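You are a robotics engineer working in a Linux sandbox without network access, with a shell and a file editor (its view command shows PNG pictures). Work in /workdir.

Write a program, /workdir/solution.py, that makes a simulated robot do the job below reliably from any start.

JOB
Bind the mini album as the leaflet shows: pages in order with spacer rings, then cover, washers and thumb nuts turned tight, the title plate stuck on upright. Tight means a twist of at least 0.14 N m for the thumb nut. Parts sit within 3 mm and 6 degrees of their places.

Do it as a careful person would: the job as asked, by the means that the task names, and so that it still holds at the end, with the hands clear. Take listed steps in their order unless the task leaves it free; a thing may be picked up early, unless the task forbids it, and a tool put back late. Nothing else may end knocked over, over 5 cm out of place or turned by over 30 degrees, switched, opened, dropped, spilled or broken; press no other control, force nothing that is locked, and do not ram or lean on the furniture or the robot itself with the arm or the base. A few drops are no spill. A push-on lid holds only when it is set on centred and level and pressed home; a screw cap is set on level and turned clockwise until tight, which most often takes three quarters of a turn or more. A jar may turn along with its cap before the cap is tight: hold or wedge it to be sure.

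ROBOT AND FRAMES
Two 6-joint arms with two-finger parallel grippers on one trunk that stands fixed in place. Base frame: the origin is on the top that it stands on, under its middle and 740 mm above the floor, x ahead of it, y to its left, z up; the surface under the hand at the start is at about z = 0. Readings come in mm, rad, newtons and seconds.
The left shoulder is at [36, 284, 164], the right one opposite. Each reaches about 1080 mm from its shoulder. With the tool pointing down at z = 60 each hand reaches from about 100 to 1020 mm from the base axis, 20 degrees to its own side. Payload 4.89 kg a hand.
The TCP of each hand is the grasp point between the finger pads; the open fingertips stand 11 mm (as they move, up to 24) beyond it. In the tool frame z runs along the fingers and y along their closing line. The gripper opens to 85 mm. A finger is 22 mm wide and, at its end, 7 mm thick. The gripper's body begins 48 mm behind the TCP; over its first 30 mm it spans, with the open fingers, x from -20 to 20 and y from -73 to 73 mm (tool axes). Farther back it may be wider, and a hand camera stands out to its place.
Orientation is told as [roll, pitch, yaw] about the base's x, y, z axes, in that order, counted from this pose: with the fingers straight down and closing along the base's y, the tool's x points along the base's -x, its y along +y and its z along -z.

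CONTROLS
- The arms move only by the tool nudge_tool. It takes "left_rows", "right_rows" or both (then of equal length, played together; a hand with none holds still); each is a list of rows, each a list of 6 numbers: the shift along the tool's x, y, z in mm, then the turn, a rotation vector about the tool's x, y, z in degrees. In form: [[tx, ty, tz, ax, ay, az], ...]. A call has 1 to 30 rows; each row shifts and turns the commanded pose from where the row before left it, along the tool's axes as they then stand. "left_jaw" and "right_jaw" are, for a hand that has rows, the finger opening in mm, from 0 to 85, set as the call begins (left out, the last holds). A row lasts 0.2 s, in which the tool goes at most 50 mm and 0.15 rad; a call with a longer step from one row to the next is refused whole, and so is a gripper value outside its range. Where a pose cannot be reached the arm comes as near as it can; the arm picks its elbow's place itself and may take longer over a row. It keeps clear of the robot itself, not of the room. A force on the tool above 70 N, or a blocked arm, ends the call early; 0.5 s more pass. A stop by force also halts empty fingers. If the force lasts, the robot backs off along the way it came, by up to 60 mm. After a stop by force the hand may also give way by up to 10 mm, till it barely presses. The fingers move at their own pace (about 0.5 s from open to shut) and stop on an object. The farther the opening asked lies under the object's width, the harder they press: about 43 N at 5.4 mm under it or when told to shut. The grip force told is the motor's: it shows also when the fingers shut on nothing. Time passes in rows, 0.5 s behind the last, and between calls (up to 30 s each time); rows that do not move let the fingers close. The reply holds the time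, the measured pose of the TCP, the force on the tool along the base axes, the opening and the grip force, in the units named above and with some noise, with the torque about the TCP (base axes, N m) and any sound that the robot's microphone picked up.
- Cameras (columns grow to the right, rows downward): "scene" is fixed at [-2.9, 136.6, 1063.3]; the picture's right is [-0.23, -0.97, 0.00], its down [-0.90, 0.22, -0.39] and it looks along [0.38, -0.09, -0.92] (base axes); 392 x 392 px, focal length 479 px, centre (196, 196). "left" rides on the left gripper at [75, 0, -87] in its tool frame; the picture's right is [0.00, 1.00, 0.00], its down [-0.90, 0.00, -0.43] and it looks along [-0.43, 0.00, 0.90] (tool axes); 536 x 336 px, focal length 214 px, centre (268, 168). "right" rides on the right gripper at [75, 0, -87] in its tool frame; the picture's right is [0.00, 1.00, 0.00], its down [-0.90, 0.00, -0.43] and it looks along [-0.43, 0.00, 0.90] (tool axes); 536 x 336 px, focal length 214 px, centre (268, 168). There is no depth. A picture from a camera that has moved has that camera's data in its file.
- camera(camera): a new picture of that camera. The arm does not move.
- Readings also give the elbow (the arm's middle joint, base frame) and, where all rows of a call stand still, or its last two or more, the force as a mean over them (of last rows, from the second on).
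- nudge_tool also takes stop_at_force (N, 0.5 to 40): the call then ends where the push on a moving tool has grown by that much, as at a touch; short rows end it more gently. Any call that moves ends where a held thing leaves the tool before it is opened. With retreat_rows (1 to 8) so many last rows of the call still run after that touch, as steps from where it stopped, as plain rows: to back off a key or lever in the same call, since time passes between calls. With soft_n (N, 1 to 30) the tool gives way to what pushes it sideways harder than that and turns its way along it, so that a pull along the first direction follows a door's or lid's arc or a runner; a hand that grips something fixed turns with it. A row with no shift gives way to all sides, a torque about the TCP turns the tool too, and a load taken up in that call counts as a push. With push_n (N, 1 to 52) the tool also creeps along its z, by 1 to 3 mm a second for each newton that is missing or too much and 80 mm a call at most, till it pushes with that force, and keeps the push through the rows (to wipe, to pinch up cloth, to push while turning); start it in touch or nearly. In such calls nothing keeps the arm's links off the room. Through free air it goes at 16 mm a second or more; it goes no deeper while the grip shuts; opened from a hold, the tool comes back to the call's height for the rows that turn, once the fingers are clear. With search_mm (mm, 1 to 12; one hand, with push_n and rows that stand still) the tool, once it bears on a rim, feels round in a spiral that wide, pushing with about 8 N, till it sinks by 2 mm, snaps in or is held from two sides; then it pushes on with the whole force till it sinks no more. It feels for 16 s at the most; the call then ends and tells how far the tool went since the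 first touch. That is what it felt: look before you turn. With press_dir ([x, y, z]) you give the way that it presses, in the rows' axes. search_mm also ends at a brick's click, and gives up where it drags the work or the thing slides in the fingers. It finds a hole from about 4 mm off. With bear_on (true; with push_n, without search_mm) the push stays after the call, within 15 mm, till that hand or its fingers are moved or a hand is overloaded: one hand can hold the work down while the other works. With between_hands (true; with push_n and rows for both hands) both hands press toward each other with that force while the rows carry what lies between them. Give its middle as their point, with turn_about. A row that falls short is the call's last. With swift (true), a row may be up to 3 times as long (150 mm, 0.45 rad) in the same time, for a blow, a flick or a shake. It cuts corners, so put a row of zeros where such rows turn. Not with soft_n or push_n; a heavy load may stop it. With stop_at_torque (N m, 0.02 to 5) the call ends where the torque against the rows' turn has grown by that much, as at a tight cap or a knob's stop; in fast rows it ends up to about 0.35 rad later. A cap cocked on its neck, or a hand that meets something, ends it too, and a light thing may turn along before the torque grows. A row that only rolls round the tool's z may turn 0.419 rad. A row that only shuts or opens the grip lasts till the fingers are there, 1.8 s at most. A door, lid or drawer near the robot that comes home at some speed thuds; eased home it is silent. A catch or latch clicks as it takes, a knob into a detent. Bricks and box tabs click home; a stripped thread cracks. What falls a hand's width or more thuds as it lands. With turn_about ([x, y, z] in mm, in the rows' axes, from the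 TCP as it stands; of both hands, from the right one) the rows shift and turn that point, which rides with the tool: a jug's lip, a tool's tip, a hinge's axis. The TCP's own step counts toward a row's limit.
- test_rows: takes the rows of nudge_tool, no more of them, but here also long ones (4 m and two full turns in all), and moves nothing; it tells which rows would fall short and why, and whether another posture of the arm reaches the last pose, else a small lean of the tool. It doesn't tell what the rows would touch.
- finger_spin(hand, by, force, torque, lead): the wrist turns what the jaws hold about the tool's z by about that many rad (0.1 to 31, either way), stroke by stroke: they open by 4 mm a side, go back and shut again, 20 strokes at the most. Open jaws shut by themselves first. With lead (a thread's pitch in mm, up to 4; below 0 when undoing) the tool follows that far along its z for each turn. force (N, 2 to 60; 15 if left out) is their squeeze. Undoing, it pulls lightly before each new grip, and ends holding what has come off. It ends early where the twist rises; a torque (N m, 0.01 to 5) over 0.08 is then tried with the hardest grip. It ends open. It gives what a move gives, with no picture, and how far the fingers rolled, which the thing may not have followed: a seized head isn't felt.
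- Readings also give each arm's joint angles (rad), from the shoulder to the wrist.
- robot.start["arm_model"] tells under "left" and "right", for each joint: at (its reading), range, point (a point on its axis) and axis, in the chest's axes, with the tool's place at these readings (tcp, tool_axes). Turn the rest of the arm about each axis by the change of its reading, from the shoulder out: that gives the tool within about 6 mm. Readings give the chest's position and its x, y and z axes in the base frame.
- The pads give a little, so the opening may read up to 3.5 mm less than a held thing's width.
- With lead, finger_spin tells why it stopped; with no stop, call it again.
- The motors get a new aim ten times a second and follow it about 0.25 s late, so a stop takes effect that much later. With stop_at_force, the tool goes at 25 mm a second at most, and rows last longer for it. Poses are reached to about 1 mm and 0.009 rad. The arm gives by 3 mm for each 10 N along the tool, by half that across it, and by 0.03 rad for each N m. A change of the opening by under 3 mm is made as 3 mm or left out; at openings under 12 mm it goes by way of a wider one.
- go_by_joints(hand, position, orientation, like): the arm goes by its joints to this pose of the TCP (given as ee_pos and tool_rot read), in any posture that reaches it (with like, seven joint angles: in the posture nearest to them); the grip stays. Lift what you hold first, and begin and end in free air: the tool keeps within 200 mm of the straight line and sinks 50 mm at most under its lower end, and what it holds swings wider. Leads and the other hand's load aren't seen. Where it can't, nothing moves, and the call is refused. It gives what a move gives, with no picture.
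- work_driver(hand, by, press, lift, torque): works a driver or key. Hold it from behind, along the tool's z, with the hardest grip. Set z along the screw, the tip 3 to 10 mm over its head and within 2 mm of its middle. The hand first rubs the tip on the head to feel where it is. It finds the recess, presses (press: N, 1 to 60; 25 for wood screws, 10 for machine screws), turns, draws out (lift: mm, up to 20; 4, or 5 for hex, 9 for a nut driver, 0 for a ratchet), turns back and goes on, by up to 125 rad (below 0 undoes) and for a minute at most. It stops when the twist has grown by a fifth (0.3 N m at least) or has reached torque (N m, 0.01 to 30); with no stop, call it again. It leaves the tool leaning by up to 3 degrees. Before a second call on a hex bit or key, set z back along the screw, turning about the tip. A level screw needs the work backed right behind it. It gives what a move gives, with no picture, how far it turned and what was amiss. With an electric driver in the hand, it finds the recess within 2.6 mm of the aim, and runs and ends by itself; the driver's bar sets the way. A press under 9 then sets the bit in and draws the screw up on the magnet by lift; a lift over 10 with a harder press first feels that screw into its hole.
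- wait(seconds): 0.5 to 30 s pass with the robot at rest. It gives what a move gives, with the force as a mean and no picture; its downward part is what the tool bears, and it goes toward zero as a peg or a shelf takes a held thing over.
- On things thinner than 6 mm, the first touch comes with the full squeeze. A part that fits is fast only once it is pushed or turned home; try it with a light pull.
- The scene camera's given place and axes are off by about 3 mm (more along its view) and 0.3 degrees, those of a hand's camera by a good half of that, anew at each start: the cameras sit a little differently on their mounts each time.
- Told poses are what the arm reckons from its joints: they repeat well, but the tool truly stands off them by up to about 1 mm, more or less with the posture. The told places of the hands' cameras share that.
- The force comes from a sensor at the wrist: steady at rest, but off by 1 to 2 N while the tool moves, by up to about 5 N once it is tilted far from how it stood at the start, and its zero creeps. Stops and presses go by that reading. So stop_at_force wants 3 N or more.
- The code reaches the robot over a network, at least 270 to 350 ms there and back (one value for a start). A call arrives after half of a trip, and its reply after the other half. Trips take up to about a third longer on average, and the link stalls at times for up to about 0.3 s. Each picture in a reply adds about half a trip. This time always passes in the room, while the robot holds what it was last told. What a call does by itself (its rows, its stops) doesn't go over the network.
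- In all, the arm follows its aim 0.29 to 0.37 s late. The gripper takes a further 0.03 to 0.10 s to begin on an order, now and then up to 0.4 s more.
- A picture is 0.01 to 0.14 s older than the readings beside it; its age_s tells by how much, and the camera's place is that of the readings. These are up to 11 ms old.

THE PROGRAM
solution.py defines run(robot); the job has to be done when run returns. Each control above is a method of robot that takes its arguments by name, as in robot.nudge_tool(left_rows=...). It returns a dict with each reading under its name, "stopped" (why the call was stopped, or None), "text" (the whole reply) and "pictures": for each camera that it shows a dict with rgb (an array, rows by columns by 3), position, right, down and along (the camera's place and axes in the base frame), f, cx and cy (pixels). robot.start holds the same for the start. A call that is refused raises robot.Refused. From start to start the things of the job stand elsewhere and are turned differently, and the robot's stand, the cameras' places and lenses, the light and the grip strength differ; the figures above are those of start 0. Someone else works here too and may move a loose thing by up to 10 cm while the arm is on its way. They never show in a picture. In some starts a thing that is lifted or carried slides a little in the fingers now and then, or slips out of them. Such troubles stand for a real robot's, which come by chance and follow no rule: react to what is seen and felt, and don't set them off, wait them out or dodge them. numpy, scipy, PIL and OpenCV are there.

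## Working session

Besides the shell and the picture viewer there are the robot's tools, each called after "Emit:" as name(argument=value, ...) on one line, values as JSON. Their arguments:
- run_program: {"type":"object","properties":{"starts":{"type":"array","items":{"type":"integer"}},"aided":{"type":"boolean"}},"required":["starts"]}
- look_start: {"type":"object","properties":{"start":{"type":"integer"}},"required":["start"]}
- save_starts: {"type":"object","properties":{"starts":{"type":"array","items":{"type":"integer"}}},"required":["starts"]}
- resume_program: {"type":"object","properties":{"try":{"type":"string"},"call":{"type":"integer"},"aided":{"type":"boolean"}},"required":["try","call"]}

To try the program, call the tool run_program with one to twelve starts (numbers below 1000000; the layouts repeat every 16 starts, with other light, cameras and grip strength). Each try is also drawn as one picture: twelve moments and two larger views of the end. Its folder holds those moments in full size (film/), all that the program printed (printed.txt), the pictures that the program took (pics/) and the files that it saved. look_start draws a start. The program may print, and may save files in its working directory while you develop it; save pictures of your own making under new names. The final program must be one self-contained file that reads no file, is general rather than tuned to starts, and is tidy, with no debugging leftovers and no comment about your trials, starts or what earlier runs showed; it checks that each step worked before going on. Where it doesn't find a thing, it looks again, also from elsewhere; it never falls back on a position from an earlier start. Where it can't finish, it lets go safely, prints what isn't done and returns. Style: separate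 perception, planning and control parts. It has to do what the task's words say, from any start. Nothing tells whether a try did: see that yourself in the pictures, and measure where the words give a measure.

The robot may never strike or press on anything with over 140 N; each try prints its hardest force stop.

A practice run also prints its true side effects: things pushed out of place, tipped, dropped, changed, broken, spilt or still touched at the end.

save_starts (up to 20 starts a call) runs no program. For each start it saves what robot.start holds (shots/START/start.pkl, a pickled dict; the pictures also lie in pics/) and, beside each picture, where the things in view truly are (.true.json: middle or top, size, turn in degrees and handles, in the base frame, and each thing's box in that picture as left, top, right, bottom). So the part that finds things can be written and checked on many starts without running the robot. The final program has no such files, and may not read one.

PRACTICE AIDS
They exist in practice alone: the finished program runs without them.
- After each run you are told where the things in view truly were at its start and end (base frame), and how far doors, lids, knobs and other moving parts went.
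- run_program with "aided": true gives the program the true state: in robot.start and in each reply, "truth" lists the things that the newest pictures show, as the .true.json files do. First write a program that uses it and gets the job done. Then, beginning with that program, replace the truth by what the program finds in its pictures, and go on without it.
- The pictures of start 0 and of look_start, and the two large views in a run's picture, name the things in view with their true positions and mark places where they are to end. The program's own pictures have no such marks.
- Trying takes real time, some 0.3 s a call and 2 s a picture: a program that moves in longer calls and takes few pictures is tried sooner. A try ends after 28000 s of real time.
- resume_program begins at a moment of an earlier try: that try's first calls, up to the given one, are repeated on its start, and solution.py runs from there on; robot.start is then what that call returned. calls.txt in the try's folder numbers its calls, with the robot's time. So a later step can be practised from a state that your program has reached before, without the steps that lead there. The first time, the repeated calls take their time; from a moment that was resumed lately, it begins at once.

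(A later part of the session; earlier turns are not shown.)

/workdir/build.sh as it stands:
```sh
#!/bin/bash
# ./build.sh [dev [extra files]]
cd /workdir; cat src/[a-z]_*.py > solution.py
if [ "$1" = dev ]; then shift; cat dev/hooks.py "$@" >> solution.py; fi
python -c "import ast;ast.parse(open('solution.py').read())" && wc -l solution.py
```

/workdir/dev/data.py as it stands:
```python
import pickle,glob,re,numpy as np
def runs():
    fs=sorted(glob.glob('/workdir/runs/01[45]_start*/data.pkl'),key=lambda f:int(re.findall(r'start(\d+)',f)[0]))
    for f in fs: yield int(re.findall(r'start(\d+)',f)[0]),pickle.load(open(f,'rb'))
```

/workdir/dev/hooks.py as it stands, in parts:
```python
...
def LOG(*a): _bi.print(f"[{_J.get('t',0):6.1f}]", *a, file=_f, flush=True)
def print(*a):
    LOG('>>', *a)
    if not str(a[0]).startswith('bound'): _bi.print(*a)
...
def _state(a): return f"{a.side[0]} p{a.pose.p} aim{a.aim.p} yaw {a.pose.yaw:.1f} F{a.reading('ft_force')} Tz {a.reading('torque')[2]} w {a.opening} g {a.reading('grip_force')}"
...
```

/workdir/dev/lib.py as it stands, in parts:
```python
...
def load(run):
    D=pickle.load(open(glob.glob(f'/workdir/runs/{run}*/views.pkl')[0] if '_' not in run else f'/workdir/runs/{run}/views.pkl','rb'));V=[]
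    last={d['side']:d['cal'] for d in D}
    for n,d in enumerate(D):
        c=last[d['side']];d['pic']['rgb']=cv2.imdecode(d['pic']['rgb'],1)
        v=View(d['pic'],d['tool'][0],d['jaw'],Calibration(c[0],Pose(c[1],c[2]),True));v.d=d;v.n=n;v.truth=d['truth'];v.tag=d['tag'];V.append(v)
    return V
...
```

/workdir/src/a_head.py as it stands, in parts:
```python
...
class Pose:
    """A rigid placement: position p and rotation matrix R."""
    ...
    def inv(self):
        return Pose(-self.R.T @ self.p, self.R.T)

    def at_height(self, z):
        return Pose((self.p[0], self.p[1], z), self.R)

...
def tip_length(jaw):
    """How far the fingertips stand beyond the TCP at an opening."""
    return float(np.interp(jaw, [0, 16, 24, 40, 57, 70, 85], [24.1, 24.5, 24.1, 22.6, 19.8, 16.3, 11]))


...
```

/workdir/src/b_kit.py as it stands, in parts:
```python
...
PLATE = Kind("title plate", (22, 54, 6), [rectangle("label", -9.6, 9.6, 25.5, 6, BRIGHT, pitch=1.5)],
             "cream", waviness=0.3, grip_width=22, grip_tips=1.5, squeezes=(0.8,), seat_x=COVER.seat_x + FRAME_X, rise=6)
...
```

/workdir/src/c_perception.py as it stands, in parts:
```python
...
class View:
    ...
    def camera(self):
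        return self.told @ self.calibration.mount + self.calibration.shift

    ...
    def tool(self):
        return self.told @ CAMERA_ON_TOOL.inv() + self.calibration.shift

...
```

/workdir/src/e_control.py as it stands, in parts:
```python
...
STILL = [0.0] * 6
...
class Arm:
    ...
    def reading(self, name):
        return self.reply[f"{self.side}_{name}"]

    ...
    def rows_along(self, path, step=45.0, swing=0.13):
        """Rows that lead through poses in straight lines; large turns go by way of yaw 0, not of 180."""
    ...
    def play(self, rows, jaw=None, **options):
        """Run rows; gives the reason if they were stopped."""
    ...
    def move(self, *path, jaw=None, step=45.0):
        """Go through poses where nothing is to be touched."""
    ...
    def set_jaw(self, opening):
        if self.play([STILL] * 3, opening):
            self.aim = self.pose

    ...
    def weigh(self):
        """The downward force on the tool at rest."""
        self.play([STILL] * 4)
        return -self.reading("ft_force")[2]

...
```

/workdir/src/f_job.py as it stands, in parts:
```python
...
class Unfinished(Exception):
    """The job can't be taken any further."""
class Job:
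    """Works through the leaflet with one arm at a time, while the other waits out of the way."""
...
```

View /workdir/view/show.png

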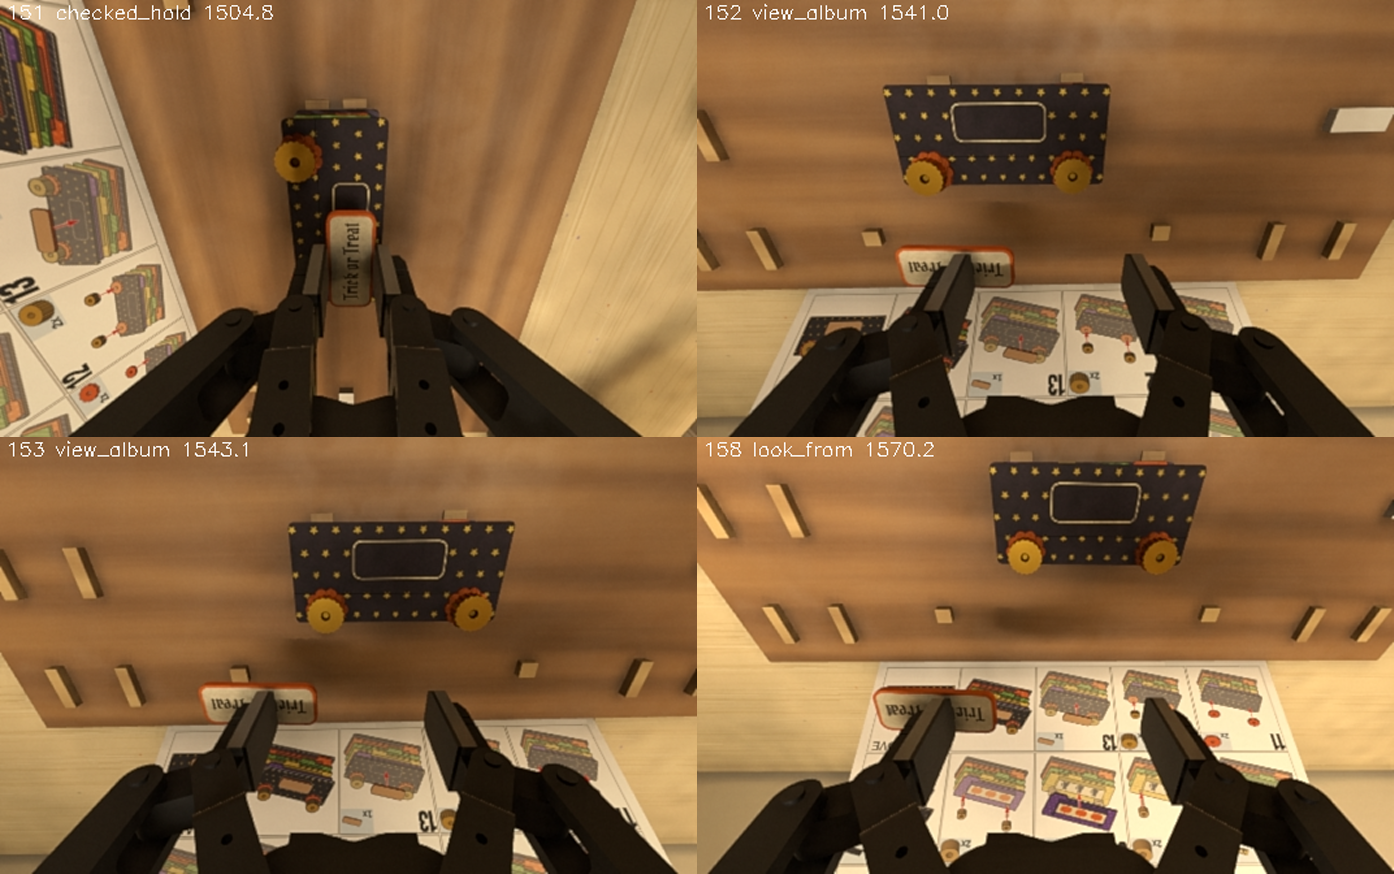

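```bash
cd /workdir && cut -c1-200 runs/040_start17/log.txt | head -40; echo; cut -c1-200 runs/041_start17/log.txt | head -40; sed -n '/== bind.*title plate/,$p' runs/039_start17/log.txt | cut -c1-200 | head -12
```

```text
[1497.7]    touch to 85.8 l p[362.7 100.5  88.6] aim[362.55 100.59  88.6 ] yaw 89.3 F[0.6, 0.5, 0.2] Tz 0.02 w 0.0 g 24.2
[1504.7]    bear 27.4 l p[362.8 100.2  88. ] aim[362.55 100.59  78.6 ] yaw 89.2 F[-5.2, 4.7, 27.4] Tz -0.03 w 0.0 g 23.9
[1507.4] shift 0 [-0.46  1.09  0.03]
[1507.4] ## flat y14 f27.4 0 [([363.0, 85.0, 62.0], -91.0, 0)] l p[363.  100.2 113.8] aim[362.69 100.65 113.79] yaw 89.2 F[0.8, 0.6, -0.9] Tz 0.0 w 0.0 g 27.5
[1512.7]    touch to 85.8 l p[362.9 100.2  88.7] aim[362.67 100.71  88.7 ] yaw 89.2 F[1.2, 0.3, 0.4] Tz 0.0 w 0.0 g 24.0
[1519.6]    bear 26.5 l p[363.2 100.4  88.1] aim[362.67 100.71  78.7 ] yaw 89.1 F[-5.2, 4.6, 26.5] Tz -0.05 w 0.0 g 23.4
[1522.3] shift 1 [-0.35  1.08  0.03]
[1522.3] ## flat y14 f26.5 1 [([363.0, 85.0, 62.0], -91.0, 0)] l p[362.8 100.5 113.7] aim[362.65 100.71 113.77] yaw 89.2 F[0.8, -0.1, -0.5] Tz -0.01 w 0.0 g 27.3
[1527.2]    touch to 85.8 l p[362.4  96.1  88.8] aim[362.53  96.69  88.8 ] yaw 89.2 F[0.2, 0.6, 0.7] Tz 0.02 w 0.0 g 24.1
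[1534.2]    bear 27.0 l p[362.5  96.4  88.1] aim[362.53  96.69  78.8 ] yaw 89.1 F[-5.9, 4.7, 27.0] Tz -0.03 w 0.0 g 23.5
[1536.9] shift 2 [-0.32  0.84 -0.08]
[1536.9] ## flat y10 f27.0 2 [([363.0, 85.0, 62.0], -91.0, 0)] l p[362.6  96.9 113.4] aim[362.57  96.79 113.71] yaw 89.2 F[0.9, 0.4, -1.2] Tz 0.0 w 0.0 g 27.4
[1542.2]    touch to 85.8 l p[362.7 100.8  88.6] aim[362.55 100.83  88.6 ] yaw 89.2 F[1.4, 0.9, 0.3] Tz 0.01 w 0.0 g 23.9
[1549.1]    bear 26.8 l p[362.9 101.2  87.9] aim[362.55 100.83  78.6 ] yaw 89.1 F[-4.9, 5.1, 26.8] Tz -0.04 w 0.0 g 23.6
[1551.8] shift 3 [-0.58  0.88 -0.15]
[1551.8] ## flat y14 f26.8 3 [([363.0, 85.0, 62.0], -91.0, 0)] l p[362.7 100.6 114. ] aim[362.63 100.73 113.83] yaw 89.2 F[1.3, 0.7, -0.8] Tz -0.01 w 0.0 g 27.1
[1557.3]    touch to 85.8 l p[362.6  86.7  89. ] aim[362.41  86.73  89.  ] yaw 89.2 F[1.7, 0.4, 0.4] Tz 0.02 w 0.0 g 24.4
[1564.2]    bear 23.2 l p[363.5  86.   88.3] aim[362.41  86.73  79.  ] yaw 89.2 F[-1.9, 2.2, 23.2] Tz -0.01 w 0.0 g 23.9
[1567.0] shift 4 [-0.56  1.06  0.14]
[1567.0] ## flat y0 f23.2 4 [([364.0, 84.0, 62.0], -91.0, 0)] l p[362.7  86.9 113.7] aim[362.47  86.79 113.77] yaw 89.2 F[1.1, 0.1, -0.8] Tz -0.01 w 0.0 g 27.3
[1572.0]    touch to 85.8 l p[362.4  86.5  88.8] aim[362.39  86.79  88.8 ] yaw 89.2 F[0.8, 0.5, 0.7] Tz 0.02 w 0.0 g 23.6
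[1579.0]    bear 25.5 l p[363.1  86.2  88. ] aim[362.39  86.79  78.8 ] yaw 89.2 F[-3.7, 3.4, 25.5] Tz 0.01 w 0.0 g 23.6
[1581.7] ## flat y0 f25.5 5 [([365.0, 84.0, 62.0], -91.0, 0)] l p[362.8  86.5 113.6] aim[362.49  86.71 113.75] yaw 89.2 F[0.6, 0.6, -1.2] Tz -0.01 w 0.0 g 27.1
[1586.5]    touch to 85.8 l p[362.   72.7  88.7] aim[362.24  72.75  88.7 ] yaw 89.3 F[0.6, 0.6, -0.1] Tz 0.02 w 0.0 g 24.1
[1593.5]    bear 25.9 l p[362.1  72.4  88. ] aim[362.24  72.75  78.7 ] yaw 89.3 F[-5.5, 4.4, 25.9] Tz 0.07 w 0.0 g 24.1
[1596.2] shift 6 [-0.51  1.11  0.04]
[1596.2] ## flat y-14 f25.9 6 [([365.0, 83.0, 62.0], -91.0, 0)] l p[361.9  72.6 114.1] aim[362.16  72.73 113.85] yaw 89.3 F[1.1, 0.2, -0.8] Tz 0.0 w 0.0 g 27.4
[1601.1]    touch to 85.8 l p[362.9 100.7  88.8] aim[362.71 100.81  88.8 ] yaw 89.3 F[0.5, 0.3, 0.1] Tz 0.02 w 0.0 g 23.6
[1608.0]    bear 26.7 l p[363.2 100.8  88.1] aim[362.71 100.81  78.8 ] yaw 89.2 F[-5.6, 4.7, 26.7] Tz -0.04 w 0.0 g 24.0
[1610.8] shift 7 [-0.28  0.91  0.11]
[1610.8] ## flat y14 f26.7 7 [([365.0, 83.0, 62.0], -91.0, 0)] l p[362.6 100.7 113.9] aim[362.61 100.75 113.81] yaw 89.3 F[0.3, 0.9, -1.2] Tz -0.01 w 0.0 g 26.5
[1616.1]    touch to 85.8 l p[362.5 105.1  88.7] aim[362.64 104.77  88.7 ] yaw 89.3 F[1.3, 0.6, 0.4] Tz 0.01 w 0.0 g 23.9
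[1623.0]    bear 26.8 l p[362.8 104.9  87.8] aim[362.64 104.77  78.7 ] yaw 89.1 F[-5.2, 5.1, 26.8] Tz -0.05 w 0.0 g 23.7
[1625.7] shift 8 [-0.75  0.89  0.03]
[1625.7] ## flat y18 f26.8 8 [([365.0, 83.0, 62.0], -91.0, 0)] l p[362.6 104.7 113.9] aim[362.66 104.75 113.81] yaw 89.1 F[0.5, 0.3, -0.8] Tz -0.01 w 0.0 g 28.0
[1631.1]    touch to 85.8 l p[362.8 100.3  88.6] aim[362.65 100.85  88.6 ] yaw 89.1 F[1.0, 0.2, 0.2] Tz 0.01 w 0.0 g 24.0
[1638.0]    bear 26.2 l p[362.9 100.6  88.1] aim[362.65 100.85  78.6 ] yaw 89.0 F[-5.2, 4.7, 26.2] Tz -0.05 w 0.0 g 23.6
[1640.7] shift 9 [-0.66  1.18 -0.07]
[1640.7] ## flat y14 f26.2 9 [([365.0, 83.0, 62.0], -91.0, 0)] l p[362.4 100.7 113.5] aim[362.57 100.75 113.73] yaw 89.1 F[1.6, 0.7, -0.4] Tz -0.01 w 0.0 g 27.5
[1640.7] >> Not done: title plate at 59 mm

[   0.0] shift 0 [-0.51  1.05 -0.13]
[   0.0] ## start 0 [([362.0, 85.0, 66.0], -91.0, 0)] l p[362.1 100.6  93. ] aim[362.1 100.6  93. ] yaw 89.3 F[1.3, 0.0, 0.1] Tz 0.0 w 0.0 g 23.5
[1507.9] shift 1 [-0.54  1.36  0.06]
[1507.9] ## up 1 [([363.0, 85.0, 87.0], -91.0, 0)] l p[362.8 100.9 113.5] aim[362.24 100.66 113.1 ] yaw 89.3 F[0.6, 0.7, -1.1] Tz -0.01 w 0.0 g 24.5
[1510.2]    weigh 1.1
[1510.2] weigh 1.1
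[1515.1]    touch to 85.8 l p[363.2 100.4  88.7] aim[362.71 100.69  88.7 ] yaw 89.3 F[0.5, 0.3, 0.1] Tz 0.02 w 0.0 g 24.4
[1522.2]    bear 26.6 l p[363.5 100.3  88. ] aim[362.71 100.69  78.7 ] yaw 89.1 F[-5.5, 4.3, 26.6] Tz -0.05 w 0.0 g 23.9
[1524.9] ## again fast y14 f26.6 2 [([363.0, 85.0, 87.0], -90.0, 0)] l p[363.1 100.9 113.5] aim[362.71 100.79 113.73] yaw 89.2 F[0.6, 0.7, -0.2] Tz -0.01 w 0.0 g 24.1
[1530.2]    touch to 85.8 l p[363.3 100.5  88.8] aim[362.59 100.73  88.8 ] yaw 89.2 F[1.6, 0.2, 0.5] Tz 0.01 w 0.0 g 24.1
[1537.1]    bear 26.7 l p[363.7 100.5  88.1] aim[362.59 100.73  78.8 ] yaw 89.1 F[-4.3, 4.3, 26.7] Tz -0.01 w 0.0 g 24.0
[1550.7] ## again slow y14 f26.7 3 [([364.0, 85.0, 62.0], -90.0, 0)] l p[362.7 100.3 113. ] aim[362.63 100.67 113.63] yaw 89.2 F[1.3, 0.4, -0.6] Tz 0.0 w 0.0 g 27.5
[1550.7] >> Not done: title plate at 59 mm
[1550.7] end, cpu 0.806388754
[1453.2] == bind call 691 title plate at 59 mm
[1457.2] shift 144 [-0.33  1.22  0.07]
[1457.2]    again #144 title plate [369.82 340.89  19.65] yaw 0.0 tilt 0 {'label': 1.0} seen 1.0 moved [-0.52  0.82  0.25] [('late', [370.0, 341.0, 19.0], -90.0, 0)]
[1459.3] shift 145 [-0.43  0.8   0.15]
[1459.3]    again #145 title plate [369.91 340.9   19.32] yaw -0.1 tilt 0 {'label': 1.0} seen 2.0 moved [ 0.09  0.01 -0.33] [('late', [370.0, 341.0, 19.0], -90.0, 0)]
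[1467.3]    took title plate shift 0 l p[369.  340.9  41.5] aim[369.69 340.9   42.02] yaw 90.3 F[1.0, 0.4, 0.1] Tz 0.02 w 21.6 g 0.9 want [369.91 340.9   42.02]
[1470.1] shift 146 [-0.59  0.96 -0.04]
[1470.1]    inhand #146 title plate [-0.84  0.13 -0.  ] -0.10 {'label': 1.0} 0.59 [362.85  86.27  99.86] [('late', [363.0, 86.0, 99.0], -91.0, 0)]
[1484.5]    touch to 85.8 l p[362.6  86.6  88.3] aim[362.33  86.75  88.3 ] yaw 89.3 F[0.9, 0.2, 0.6] Tz 0.01 w 0.0 g 24.2
[1491.5]    bear 24.1 l p[363.3  86.3  87.8] aim[362.33  86.75  78.3 ] yaw 89.3 F[-3.2, 2.6, 24.1] Tz 0.01 w 0.0 g 24.0
[1497.6]    touch to 85.8 l p[362.7 100.6  88.7] aim[362.57 100.79  88.7 ] yaw 89.3 F[0.9, 0.3, 0.7] Tz 0.02 w 0.0 g 23.9
[1504.6]    bear 26.8 l p[363.  100.6  88. ] aim[362.57 100.79  78.7 ] yaw 89.3 F[-4.9, 4.3, 26.8] Tz -0.03 w 0.0 g 23.9
```

```bash
cd /workdir && cat > dev/x.py <<'EOF'

def _plate(arm):
    o = arm.robot.camera(camera=arm.side)
    T = [t for t in o['truth'] if 'plate' in t['name']]
    return T[0] if T else None
def _press(j, point, roll, lean, depth, step, tag='TRIAL'):
    arm = j.arm
    R = tool((0, 0, 0), j.album.yaw, lean, roll).R
    low = min(((x, y, tip_length(0)) for x in ((-11, 11) if lean else (0,)) for y in ((-7.5, 7.5) if roll else (0,))), key=lambda c: (R @ c)[2])
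    pose = Pose(point - R @ low, R) + (0, 0, -1.2 if lean else -0.7 if roll else 0)
    arm.move(pose + (0, 0, 12), jaw=0)
    deep = arm.aim.at_height(pose.p[2] - depth)
    stop = arm.play(arm.rows_along([arm.aim.at_height(pose.p[2] + 1)], 4) + [[*(R.T @ (0, 0, -(depth + 1) / 8)), 0, 0, 0]] * 8 + [STILL] * 6)
    arm.aim = arm.pose if stop else deep
    F = arm.reading('ft_force'); g = arm.reading('grip_force')
    arm.move(pose + (0, 0, 4), step=step)
    arm.move(pose + (0, 0, 14))
    t = _plate(arm)
    LOG(tag, roll, lean, depth, step, F, g, arm.reading('grip_force'), t and (t['centre'], t['yaw'], t['tilt']), 'CLUNG' if t is None or t['centre'][2] > 64 else '')
    return t
def _stick(j, step):
    j.arm.set_jaw(0)
    point = j.album(step.seat.p + (0, 0, PLATE.size[2]))
    rng = np.random.default_rng(1)
    for n in range(144):
        roll, lean, depth = [(0, 0, 14), (8, 0, 14), (20, 20, 14), (0, 0, 4), (8, 0, 4), (20, 20, 4)][n // 4 % 6]
        p = point + (*rng.uniform(-1, 1, 2) * (2, 8), 0)
        t = _press(j, p, roll, lean, depth, 45)
        for r, l in ((20, 20), (-20, -20), (20, 20), (8, 0), (0, 0)):
            if t is None or t['centre'][2] > 64: t = _press(j, p, r, l, 6, 45, 'FREE')
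        if t is None or t['centre'][2] > 64: break
        point[:2] = t['centre'][:2]
    raise Unfinished('enough')
Job.stick_on = _stick
EOF
./build.sh dev dev/resume.py dev/x.py
```

```text
1836 solution.py
```

Emit:
resume_program(try="046_start24", call=748, aided=true)

```text
start 24: the program ran to its end; ended at 2831 s after 737 calls; force stops 0; side effects: none; picture: runs/048_start24/film.png
truly, at the start (base frame, mm): album page middle [320.0, -170.0, 21.0], turned -90.0 degrees; spacer ring middle [90.0, -5.0, 4.0], turned 59.0 degrees; spacer ring middle [242.0, 73.0, 12.0], turned -72.0 degrees; album page middle [215.0, 340.0, 21.0], turned -90.0 degrees; spacer ring middle [436.0, -1.0, 12.0], turned 177.0 degrees; spacer ring middle [197.0, 258.0, 12.0], turned -87.0 degrees; album page middle [420.0, 340.0, 21.0], turned -90.0 degrees; spacer ring middle [152.0, 106.0, 12.0], turned -177.0 degrees; spacer ring middle [344.0, 185.0, 12.0], turned -93.0 degrees; album page middle [215.0, -170.0, 21.0], turned -90.0 degrees; spacer ring middle [264.0, 218.0, 12.0], turned 46.0 degrees; spacer ring middle [392.0, 88.0, 12.0], turned -16.0 degrees; album front cover middle [421.0, -170.0, 18.0], turned -90.0 degrees; title plate middle [320.0, 340.0, 19.0], turned -90.0 degrees; flower washer middle [410.0, 210.0, 18.0], turned -90.0 degrees; flower washer middle [410.0, -40.0, 18.0], turned -90.0 degrees
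truly, at the end (base frame, mm): album page middle [324.0, 80.0, 17.0], turned -90.0 degrees; album page middle [324.0, 81.0, 28.0], turned -90.0 degrees; album page middle [324.0, 81.0, 39.0], turned -90.0 degrees; album page middle [324.0, 81.0, 50.0], turned -90.0 degrees; album front cover middle [325.0, 80.0, 57.0], turned -90.0 degrees; title plate middle [333.0, 66.0, 62.0], turned -103.0 degrees; flower washer middle [344.0, 122.0, 60.0], turned -90.0 degrees; flower washer middle [344.0, 38.0, 60.0], turned -90.0 degrees; thumb nut middle [344.0, 122.0, 68.0], turned 161.0 degrees; thumb nut middle [344.0, 38.0, 68.0], turned 169.0 degrees; album back cover middle [325.0, 80.0, 40.0], turned -90.0 degrees; album project board middle [309.0, 81.0, 8.0], turned -90.0 degrees; album leaflet middle [570.0, 84.0, 133.0], turned -90.0 degrees
Stopped: enough
Not done: title plate at 59 mm
```

```bash
cd /workdir; L=$(ls -d runs/048*)/log.txt; grep -c TRIAL $L; grep "CLUNG\|FREE\|>>\|DIFF" $L | cut -c1-200 | head -40; grep TRIAL $L | awk 'NR%8==1' | cut -c1-150
```

```text
144
[2827.8] >> Stopped: enough
[2830.5] >> Not done: title plate at 59 mm
[1524.9] TRIAL 0 0 14 45 [-4.9, 3.5, 37.9] 16.3 20.9 ([313.0, 87.0, 62.0], -91.0, 0) 
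[1597.6] TRIAL 20 20 14 45 [-4.6, 4.5, 34.5] 16.0 21.5 ([318.0, 81.0, 62.0], -91.0, 0) 
[1670.4] TRIAL 8 0 4 45 [-2.4, 2.2, 8.1] 22.0 20.1 ([319.0, 80.0, 62.0], -91.0, 0) 
[1743.5] TRIAL 0 0 14 45 [-5.5, 3.7, 35.8] 15.9 20.3 ([320.0, 79.0, 62.0], -92.0, 0) 
[1816.2] TRIAL 20 20 14 45 [-5.5, 7.2, 35.2] 16.1 21.1 ([323.0, 75.0, 62.0], -92.0, 0) 
[1889.1] TRIAL 8 0 4 45 [-2.5, 1.5, 8.9] 20.7 20.8 ([324.0, 74.0, 62.0], -93.0, 0) 
[1962.3] TRIAL 0 0 14 45 [-8.1, 5.4, 36.4] 15.6 21.2 ([324.0, 73.0, 62.0], -93.0, 0) 
[2035.0] TRIAL 20 20 14 45 [-7.1, 4.1, 35.9] 15.5 20.7 ([328.0, 70.0, 62.0], -96.0, 0) 
[2107.8] TRIAL 8 0 4 45 [-3.2, 0.8, 8.2] 21.2 20.7 ([330.0, 69.0, 62.0], -98.0, 0) 
[2180.9] TRIAL 0 0 14 45 [-5.7, 6.2, 35.4] 15.9 21.2 ([330.0, 69.0, 62.0], -98.0, 0) 
[2253.7] TRIAL 20 20 14 45 [-6.2, 8.1, 36.2] 16.6 21.1 ([331.0, 68.0, 62.0], -101.0, 0) 
[2326.5] TRIAL 8 0 4 45 [-3.2, 1.0, 8.8] 21.3 21.3 ([331.0, 68.0, 62.0], -101.0, 0) 
[2399.7] TRIAL 0 0 14 45 [-9.1, 5.4, 36.8] 16.1 21.3 ([331.0, 68.0, 62.0], -101.0, 0) 
[2472.4] TRIAL 20 20 14 45 [-9.0, 8.3, 37.1] 16.0 20.6 ([332.0, 67.0, 62.0], -101.0, 0) 
[2545.2] TRIAL 8 0 4 45 [-2.5, 1.9, 9.0] 21.0 20.8 ([332.0, 67.0, 62.0], -101.0, 0) 
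[2618.5] TRIAL 0 0 14 45 [-9.4, 5.8, 37.4] 15.5 21.0 ([332.0, 67.0, 62.0], -101.0, 0) 
[2691.3] TRIAL 20 20 14 45 [-9.1, 5.5, 35.4] 16.3 21.6 ([332.0, 66.0, 62.0], -102.0, 0) 
[2764.2] TRIAL 8 0 4 45 [-2.7, 1.4, 8.0] 21.3 21.0 ([333.0, 66.0, 62.0], -103.0, 0) 
```

```bash
cd /workdir && cat > dev/t14.py <<'EOF'
exec(open('/workdir/dev/lib.py').read())
for run,ns in (('046_start24',(152,153,154,156,158,160,164,170,180,190)),('039_start17',(147,148,149,150,152,156,160))):
    V=load(run)
    for n in ns:
        if n>=len(V): continue
        v=V[n]
        for t in v.truth:
            if 'plate' in t['name']:
                T=Pose(*v.d['tool']);print(run,n,v.tag,v.jaw,t['centre'],t['yaw'],t['tilt'],'tool tilt',round(180-T.tilt),'rel',T.inv()(t['centre']).round(1),round(tip_length(v.jaw),1))
EOF
python dev/t14.py; awk '$1>=775 && $1<=786' runs/046_start24/full.txt | cut -c1-170
```

```text
046_start24 152 view_album 70.0 [369.0, 69.0, 116.0] -91.0 2 tool tilt 0 rel [  0.6 -43.2  19. ] 16.3
046_start24 153 view_album 69.6 [368.0, 14.0, 116.0] -91.0 2 tool tilt 0 rel [  0.1 -42.7  19.1] 16.4
046_start24 154 view_album 70.0 [368.0, 71.0, 116.0] -92.0 2 tool tilt 0 rel [  1.  -42.7  19.3] 16.3
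046_start24 156 look_from 84.8 [326.0, 26.0, 159.0] -160.0 10 tool tilt 10 rel [  0.4 -50.5  13.6] 11.1
046_start24 158 look_from 84.8 [382.0, 7.0, 160.0] -91.0 10 tool tilt 10 rel [  0.8 -50.1  13.6] 11.1
046_start24 160 look_from 84.8 [421.0, 51.0, 159.0] -21.0 10 tool tilt 10 rel [  1.4 -50.6  13.8] 11.1
046_start24 164 look_from 84.8 [223.0, -170.0, 172.0] -112.0 25 tool tilt 25 rel [  1.1 -49.8  13.7] 11.1
046_start24 170 look_from 84.8 [361.0, 4.0, 82.0] -91.0 22 tool tilt 20 rel [  0.7 -50.5  13.6] 11.1
046_start24 180 look_from 84.8 [247.0, 35.0, 173.0] -91.0 25 tool tilt 25 rel [  0.7 -50.1  14.3] 11.1
046_start24 190 look_from 84.8 [334.0, 151.0, 105.0] 30.0 2 tool tilt 0 rel [  0.5 -50.2  13.5] 11.1
039_start17 147 view_album 69.8 [406.0, 94.0, 116.0] 178.0 1 tool tilt 0 rel [14.9 35.9 18.6] 16.4
039_start17 148 view_album 69.8 [406.0, 150.0, 116.0] 178.0 1 tool tilt 0 rel [15.2 36.3 19.5] 16.4
039_start17 149 view_album 69.8 [406.0, 150.0, 116.0] 178.0 1 tool tilt 0 rel [15.3 36.4 19.6] 16.4
039_start17 150 view_album 69.8 [406.0, 94.0, 116.0] 177.0 1 tool tilt 0 rel [14.7 35.9 18.8] 16.4
039_start17 152 look_from 85.0 [284.0, 130.0, 179.0] 178.0 25 tool tilt 25 rel [15.7 43.6 13.6] 11.0
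039_start17 156 look_from 85.0 [419.0, 80.0, 105.0] 118.0 1 tool tilt 0 rel [15.4 44.3 13.6] 11.0
039_start17 160 look_from 85.0 [377.0, 160.0, 90.0] 178.0 26 tool tilt 25 rel [14.8 43.6 13.9] 11.0
775 1545.3 nudge_ l 3 {} [369.0, 56.7, 135.3] [0.002, 0.002, -0.017] [-0.3, 0.8, 1.2] 69.6 0.1 []
776 1546.7 nudge_ l 2 {} [369.2, 56.7, 121.7] [0.002, 0.002, -0.017] [0.0, -0.5, 0.4] 69.6 0.1 []
777 1548.9 nudge_ l 3 {'left_jaw': 0.0} [369.2, 56.7, 121.6] [0.002, 0.002, -0.017] [-0.1, -0.4, 0.9] 0.0 16.2 []
778 1550.5 nudge_ l 3 {'left_jaw': 0.0} [311.6, 89.8, 100.8] [0.141, -0.002, -0.017] [0.0, -0.4, 0.9] 0.0 15.9 []
779 1552.2 nudge_ l 4 {'stop_at_force': 3.0} [311.7, 89.8, 92.9] [0.14, -0.002, -0.017] [-1.4, 0.0, 1.1] 0.0 15.8 []
780 1553.8 nudge_ l 10 {'stop_at_force': 3.0} [311.7, 89.6, 90.1] [0.14, -0.002, -0.017] [-0.9, -0.6, 0.6] 0.0 20.0 ['stopped in row 5 (left hand): the held thing left th
781 1555.5 nudge_ l 4 {'left_jaw': 70.0} [369.7, 113.7, 135.2] [-0.003, 0.0, -0.017] [-0.2, -0.6, 0.3] 70.0 0.0 []
783 1557.6 nudge_ l 3 {'left_jaw': 70.0} [368.3, 57.3, 134.7] [0.0, 0.0, -0.017] [-0.3, -0.8, 1.0] 70.0 0.0 []
785 1559.8 nudge_ l 3 {} [304.4, 85.6, 170.0] [0.0, 0.002, 0.002] [-0.5, -0.8, 0.4] 70.0 0.0 []
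```

```bash
cd /workdir && cat > dev/x.py <<'EOF'

def _plate(arm):
    o = arm.robot.camera(camera=arm.side)
    T = [t for t in o['truth'] if 'plate' in t['name']]
    return T[0] if T else None
def _go(arm, goal, step, hold=1):
    for _ in range(4):
        stop = arm.play(arm.rows_along([goal], step) + [STILL] * hold)
        arm.aim = arm.pose if stop else goal
        if not stop: break
def _press(j, point, roll, lean, depth, step, tag='TRIAL'):
    arm = j.arm
    R = tool((0, 0, 0), j.album.yaw, lean, roll).R
    low = min(((x, y, tip_length(0)) for x in ((-11, 11) if lean else (0,)) for y in ((-7.5, 7.5) if roll else (0,))), key=lambda c: (R @ c)[2])
    pose = Pose(point - R @ low, R) + (0, 0, -1.2 if lean else -0.7 if roll else 0)
    _go(arm, pose + (0, 0, 18), 45)
    _go(arm, pose + (0, 0, -depth), 1.2, 6)
    F = arm.reading('ft_force'); g = arm.reading('grip_force')
    _go(arm, pose + (0, 0, 4), step)
    _go(arm, pose + (0, 0, 18), 45)
    t = _plate(arm)
    LOG(tag, roll, lean, depth, step, F, g, arm.reading('grip_force'), t and (t['centre'], t['yaw'], t['tilt']), 'CLUNG' if t is None or t['centre'][2] > 64 else '')
    return t
def _go_on(j):
    step = j.to_do[0]
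    point = j.album(step.seat.p + (0, 0, PLATE.size[2]))
    arm = j.arm
    _go(arm, arm.aim + (0, 0, 12), 45)
    t = _plate(arm); LOG('start', t, _state(arm), arm.weigh())
    for p, r, l, st in _WAYS:
        if t is None or t['centre'][2] > 64: t = _press(j, point + p, r, l, 6, st, 'FREE')
    raise Unfinished('enough')
Job.run = _go_on
_WAYS = [((0, 0, 0), 8, 0, 45), ((0, 0, 0), 20, 0, 45), ((0, 15, 0), -20, 0, 45), ((-10, 0, 0), 20, 20, 45), ((0, 0, 0), 8, 0, 0.3)]
EOF
./build.sh dev dev/resume.py dev/x.py
```

```text
1836 solution.py
```

Emit:
resume_program(try="046_start24", call=770, aided=true)

```text
start 24: the program ran to its end; ended at 1567 s after 14 calls; force stops 0; side effects: none; picture: runs/049_start24/film.png
truly, at the start (base frame, mm): album page middle [320.0, -170.0, 21.0], turned -90.0 degrees; spacer ring middle [90.0, -5.0, 4.0], turned 59.0 degrees; spacer ring middle [242.0, 73.0, 12.0], turned -72.0 degrees; album page middle [215.0, 340.0, 21.0], turned -90.0 degrees; spacer ring middle [436.0, -1.0, 12.0], turned 177.0 degrees; spacer ring middle [197.0, 258.0, 12.0], turned -87.0 degrees; album page middle [420.0, 340.0, 21.0], turned -90.0 degrees; spacer ring middle [152.0, 106.0, 12.0], turned -177.0 degrees; spacer ring middle [344.0, 185.0, 12.0], turned -93.0 degrees; album page middle [215.0, -170.0, 21.0], turned -90.0 degrees; spacer ring middle [264.0, 218.0, 12.0], turned 46.0 degrees; spacer ring middle [392.0, 88.0, 12.0], turned -16.0 degrees; album front cover middle [421.0, -170.0, 18.0], turned -90.0 degrees; title plate middle [320.0, 340.0, 19.0], turned -90.0 degrees; flower washer middle [410.0, 210.0, 18.0], turned -90.0 degrees; flower washer middle [410.0, -40.0, 18.0], turned -90.0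 degrees
truly, at the end (base frame, mm): album page middle [320.0, 85.0, 17.0], turned -90.0 degrees; album page middle [320.0, 86.0, 28.0], turned -91.0 degrees; album page middle [320.0, 86.0, 39.0], turned -91.0 degrees; album page middle [319.0, 86.0, 50.0], turned -91.0 degrees; album front cover middle [320.0, 86.0, 57.0], turned -91.0 degrees; title plate middle [311.0, 87.0, 62.0], turned -91.0 degrees; flower washer middle [340.0, 127.0, 60.0], turned -91.0 degrees; flower washer middle [339.0, 43.0, 60.0], turned -90.0 degrees; thumb nut middle [340.0, 127.0, 68.0], turned 160.0 degrees; thumb nut middle [339.0, 43.0, 68.0], turned 168.0 degrees; album back cover middle [320.0, 85.0, 40.0], turned -90.0 degrees; album project board middle [305.0, 85.0, 8.0], turned -90.0 degrees; album leaflet middle [566.0, 85.0, 133.0], turned -90.0 degrees
Stopped: enough
Not done: title plate at 59 mm
```

```bash
cd /workdir; cut -c1-250 runs/049*/log.txt
```

```text
[   0.0] REPLAY DIFFERS left
[1542.9]    weigh -0.2
[1542.9] start {'name': 'title plate', 'centre': [311.0, 86.0, 76.0], 'size': [54.0, 22.0, 6.0], 'yaw': -91.0, 'tilt': 8, 'foot_top_z': [69.0, 83.0]} l p[312.3  89.5 103.5] aim[312.4  88.6 104.1] yaw -1.1 F[-0.6, -0.2, 0.0] Tz -0.08 w 0.0 g 15.6 -0.2
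[1553.2] FREE 8 0 6 45 [-3.5, 2.8, 17.5] 16.3 16.2 ([310.0, 87.0, 78.0], -91.0, 8) CLUNG
[1564.2] FREE 20 0 6 45 [-2.6, 1.6, 12.1] 20.6 20.9 ([311.0, 87.0, 62.0], -91.0, 0) 
[1564.2] >> Stopped: enough
[1566.9] >> Not done: title plate at 59 mm
[1566.9] end, cpu 0.606500485
```

```bash
cd /workdir && wc -l src/* && cat src/a_head.py src/b_kit.py
```

```text
  130 src/a_head.py
  145 src/b_kit.py
  507 src/c_perception.py
  290 src/d_planning.py
  238 src/e_control.py
  364 src/f_job.py
 1674 total
"""Bind the mini album: pages and spacer rings, cover, washers, thumb nuts, title plate.

Lengths are in mm and angles in degrees unless a name says otherwise.  A part's frame has its
origin in the middle of its underside, z up and x toward the bound edge.
"""
import contextlib
import functools
import itertools
import math
import operator
from dataclasses import dataclass, field

import cv2
import numpy as np
from scipy.optimize import least_squares
from scipy.spatial.transform import Rotation

first = operator.itemgetter(0)


# ======================================================================================
# Geometry
# ======================================================================================

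class Pose:
    """A rigid placement: position p and rotation matrix R."""

    def __init__(self, p=(0, 0, 0), R=None):
        self.p = np.array(p, float)
        self.R = np.eye(3) if R is None else R

    def __matmul__(self, other):
        return Pose(self.p + self.R @ other.p, self.R @ other.R)

    def __add__(self, shift):
        return Pose(self.p + shift, self.R)

    def __call__(self, points):
        return np.asarray(points, float) @ self.R.T + self.p

    def inv(self):
        return Pose(-self.R.T @ self.p, self.R.T)

    def at_height(self, z):
        return Pose((self.p[0], self.p[1], z), self.R)

    @property
    def yaw(self):
        """Heading of the y axis, which is the closing line for a tool."""
        return math.degrees(math.atan2(-self.R[0, 1], self.R[1, 1]))

    @property
    def tilt(self):
        return math.degrees(math.acos(np.clip(self.R[2, 2], -1, 1)))


def turn(axis, degrees):
    return Rotation.from_euler(axis, degrees, degrees=True).as_matrix()


def spin(vector):
    return Rotation.from_rotvec(vector).as_matrix()


def spin_vector(R):
    return Rotation.from_matrix(R).as_rotvec()


def flat(p, yaw=0.0):
    """Pose of a thing that lies level."""
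    return Pose(p, turn("z", yaw))


def wrap(degrees, period=360.0):
    return (degrees + period / 2) % period - period / 2


def unit(vectors):
    return vectors / (np.linalg.norm(vectors, axis=-1, keepdims=True) + 1e-12)


def apart(a, b):
    """Distance between two points as seen from above."""
    return math.hypot(a[0] - b[0], a[1] - b[1])


# ======================================================================================
# The arm and the hand
# ======================================================================================

FINGERS_DOWN = np.diag([-1.0, 1.0, -1.0])
CAMERA_ON_TOOL = Pose((75, 0, -87), turn("y", -25.5) @ turn("z", 90))
PALM_ROW = 296                                  # the palm fills the picture below this row
CLEAR_GAZE = np.array([-0.14, 0.0, 0.99])       # middle of the view that the fingers leave free
ARM_BASE = np.array([60.0, 420.0, 164.0])       # of the left arm; the right one is its mirror image
UPPER_ARM, FOREARM, HAND_LENGTH = 425.0, 392.0, 242.0


def tool(p, yaw=0.0, lean=0.0, roll=0.0):
    """Tool pose with the fingers down; a positive lean swings the tips away from the camera."""
    return Pose(p, turn("z", yaw) @ turn("y", -lean) @ turn("x", roll) @ FINGERS_DOWN)


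def arm_joints(side, pose):
    """Middles of both halves of an arm's elbow and of its three wrist joints for a tool pose."""
    mirror = np.array([1, 1 if side == "left" else -1, 1])
    hand = pose((0, 0, -HAND_LENGTH)) * mirror - ARM_BASE
    heading = math.atan2(hand[1], hand[0]) + math.asin(min(1.0, 134 / math.hypot(*hand[:2])))
    outward, aside, up = turn("z", math.degrees(heading)).T
    link = np.cross(pose.R[:, 2] * mirror, aside)
    knuckle = hand - 100 * link / np.linalg.norm(link)
    wrist = knuckle + 127 * aside
    span = math.hypot(wrist @ outward, wrist @ up)
    bend = math.acos(np.clip((UPPER_ARM ** 2 + span ** 2 - FOREARM ** 2) / (2 * UPPER_ARM * span), -1, 1))
    rise = math.atan2(wrist @ up, wrist @ outward) + bend
    elbow = UPPER_ARM * (math.cos(rise) * outward + math.sin(rise) * up)
    return (np.array([elbow - 138 * aside, elbow, wrist, knuckle, hand]) + ARM_BASE) * mirror


def tip_length(jaw):
    """How far the fingertips stand beyond the TCP at an opening."""
    return float(np.interp(jaw, [0, 16, 24, 40, 57, 70, 85], [24.1, 24.5, 24.1, 22.6, 19.8, 16.3, 11]))


def finger_sections(jaw):
    """Cross sections of one finger from tip to palm: (z, half width in x, inner y, outer y)."""
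    tip, face = tip_length(jaw), jaw / 2
    return [(tip, 11, face, face + 7.5), (tip - 16, 11, face, face + 8), (tip - 20, 11, face, face + 15),
            (tip - 38, 12, face, face + 25), (tip - 48, 19, face * 0.9, face + 33),
            (-80, 20, 8, max(face + 33, 68))]


# ======================================================================================
# The kit: shapes of the parts, and the order that the leaflet shows
# ======================================================================================

BRIGHT, DARK, EITHER = 1, -1, 0     # how the inside of an edge compares with its outside
EDGE = np.dtype([("point", float, 3), ("normal", float, 3), ("tangent", float, 3),
                 ("contrast", float), ("wall", float), ("group", "U8")])


def level_edges(group, points, normals, z, contrast, wall=0):
    """Samples of level edges, with outward normals and the height of the wall below them."""
    return np.array([((x, y, z), (nx, ny, 0), (-ny, nx, 0), contrast, wall, group)
                     for (x, y), (nx, ny) in zip(points, normals)], EDGE)


def circle(group, radius, z, contrast, count, middle=(0, 0)):
    angles = (np.arange(count) + 0.5) * 2 * np.pi / count
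    normals = np.column_stack([np.cos(angles), np.sin(angles)])
    return level_edges(group, np.add(middle, radius * normals), normals, z, contrast)


def rectangle(group, x0, x1, half_y, z, contrast, wall=0, corner=4, pitch=2.0, near_side=True):
    xs = np.linspace(x0 + corner, x1 - corner, int((x1 - x0) / pitch))
    ys = np.linspace(corner - half_y, half_y - corner, int(half_y / pitch))
    samples = [((x, s * half_y), (0, s)) for x in xs for s in (-1, 1)] + [((x1, y), (1, 0)) for y in ys]
    if near_side:
        samples += [((x0, y), (-1, 0)) for y in ys]
    return level_edges(group, *zip(*samples), z, contrast, wall)


@dataclass(eq=False)
class Kind:
    """A kind of part: how it looks, how it is taken and where it sits in the album."""
    name: str
    size: tuple                 # extent along x, along y, height
    edges: list
    colour: str = ""
    count: int = 1
    is_round: bool = False
    waviness: float = 0.0       # how far its edges may seem to stray from the samples
    grip_x: float = 0.0         # where the fingers take it, and how wide it is there
    grip_width: float = 0.0
    grip_tips: float = 0.0      # height of the fingertips over its underside
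    squeezes: tuple = (20,)     # how far under its width the jaw is set, stage by stage till it holds firmly
    seat_x: float = 0.0         # its origin's distance ahead of the posts when it is bound
    rise: float = 0.0           # how much it adds to the stack
    boxes: tuple = ()           # its bulk where that isn't its full size: (x of the middle, extent along x, y, z)
    collar: float = 0.0         # height of a narrower foot

    def tilt(self, pose):
        """How far it is from lying the right way up; a disc without a collar may lie on either face."""
        return min(pose.tilt, 180 - pose.tilt) if self.is_round and not self.collar else pose.tilt

    def edges_seen_from(self, eye):
        """Edge samples for an eye given in the part's frame."""
        edges = np.concatenate(self.edges)
        edges["point"][:, 2] -= edges["wall"] * (((eye - edges["point"]) * edges["normal"]).sum(1) > 0)
        return edges


class Cylinder(Kind):
    """A ring or a nut, which may lie on either face, lean, or stand on its rim."""

    def edges_seen_from(self, eye):
        edges, height = np.concatenate(self.edges), self.size[2]
        toward = unit(eye - (0, 0, height / 2))
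        rim = edges[edges["group"] == "rim"]
        if abs(toward[2]) < 0.3:
            edges = rim[abs(rim["normal"] @ toward) > 0.5]
        if abs(toward[2]) < 0.8:
            foot = rim[rim["normal"] @ toward > 0.3]
            foot["point"][:, 2] = self.collar
            side = unit(np.cross((0, 0, 1), toward))
            flanks = np.array([(s * side * self.size[0] / 2 + (0, 0, z), s * side, (0, 0, 1), EITHER, 0, "rim")
                               for s in (-1, 1) for z in np.linspace(self.collar, height, 6)[1:-1]], EDGE)
            edges = np.concatenate([edges, foot[::2], flanks])
        if toward[2] < 0:
            edges["point"][:, 2] = height + self.collar * (edges["group"] == "rim") - edges["point"][:, 2]
        return edges


POST_Y = 42.0
HOLE_RADIUS = 2.65


def page(colour):
    edges = [rectangle("photo", -17.0, 5.0, 41.6, 11, BRIGHT, corner=2),
             rectangle("outline", -22, 27.1, 60, 3, EITHER, wall=3, pitch=2.5, near_side=False),
             *(circle("hole", HOLE_RADIUS, 3, DARK, 12, (19, y)) for y in (-POST_Y, POST_Y))]
    return Kind(colour + " page", (56, 120, 11), edges, colour, boxes=((0, 56, 120, 3), (-6, 24, 86, 11)),
                grip_x=-6.0, grip_width=24, grip_tips=4.8, seat_x=-19.0, rise=2.9)


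def disc(shape, name, width, height, rim, **more):
    edges = [circle("rim", rim, height, EITHER, 32), circle("hole", HOLE_RADIUS, height, DARK, 12)]
    return shape(name, (width, width, height), edges, is_round=True, grip_width=width, rise=height, **more)


PAGES = [page(colour) for colour in ("orange", "green", "yellow", "purple")]
RING = disc(Cylinder, "spacer ring", 16, 8, 8.05, count=8, grip_tips=2.0)
NUT = disc(Cylinder, "thumb nut", 20, 12, 10.25, count=2, grip_tips=3.0, colour="yellow orange", collar=3.0)
WASHER = disc(Kind, "washer", 24, 3, 11.8, count=2, grip_tips=-2.0, colour="orange", waviness=0.7)
FRAME_X = -8.5
COVER = Kind("cover", (57, 124, 3.5),
             [rectangle("outline", -28.5, 28.5, 62, 3.5, DARK, wall=3.5, pitch=2.5),
              *(rectangle("frame", FRAME_X - 10.2 - d, FRAME_X + 10.2 + d, 26.1 + d, 3.5, contrast)
                for d, contrast in ((0.8, BRIGHT), (-0.8, DARK)))],
             "dark", waviness=0.4, grip_width=57, grip_tips=-3, squeezes=(4, 7, 10), seat_x=-19.5, rise=3.5)
PLATE = Kind("title plate", (22, 54, 6), [rectangle("label", -9.6, 9.6, 25.5, 6, BRIGHT, pitch=1.5)],
             "cream", waviness=0.3, grip_width=22, grip_tips=1.5, squeezes=(0.8,), seat_x=COVER.seat_x + FRAME_X, rise=6)
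BACK = Kind("back cover", (57, 124, 3.7), [rectangle("outline", -28.5, 28.5, 62, 3.7, DARK, wall=2, pitch=1.5)],
            "dark", seat_x=-19.5, rise=3.7)
BOARD = Kind("board", (330, 660, 8), [rectangle("outline", -165, 165, 330, 8, DARK, wall=6, corner=15, pitch=8)])
LOOSE_KINDS = PAGES + [COVER, PLATE, WASHER, NUT, RING]

BACK_ON_BOARD = Pose((15.5, 0, 8))
JIG_STOPS = [(32, 46, 3, 8), (12.3, 65, 8, 3)]      # around the back cover, in mirrored fours: middle and half size
PEDESTAL = 8.0                      # height of the blocks that the flat parts are laid out on
LEAFLET_FOOT, LEAFLET_HALF_WIDTH = 165.0, 210.0     # in the board's frame
LEAFLET_RUN, LEAFLET_HEIGHT = 138.0, 265.0
WALL_X, WALL_Y = 375.0, -645.0      # the pinboard on the back wall, and the side wall
SHAFT_TOP, STUD_TOP = 63.0, 72.0    # heights over the table of a post's shoulder and of its threaded end
THREAD_START = 67.2                 # height at which a nut that is set on comes to rest in the thread


@dataclass(eq=False)
class Step:
    """A part, and its seat in the album's frame, whose origin is on the table midway between the posts."""
    kind: Kind
    seat: Pose

    def __str__(self):
        side = {1: " on the left post", -1: " on the right post", 0: ""}[int(np.sign(self.seat.p[1]))]
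        return f"{self.kind.name}{side} at {self.seat.p[2]:.0f} mm"


def leaflet_steps():
    """The back cover, which is there already, and all that goes on it, in the leaflet's order."""
    steps, level = [], BOARD.size[2]
    for kind in (BACK, *(layer for sheet in PAGES for layer in (sheet, RING)), COVER, WASHER, NUT):
        steps += [Step(kind, Pose((kind.seat_x, y, level))) for y in ((POST_Y, -POST_Y) if kind.is_round else (0,))]
        level += kind.rise
    return steps + [Step(PLATE, Pose((PLATE.seat_x, 0, level - NUT.rise - WASHER.rise)))]
```

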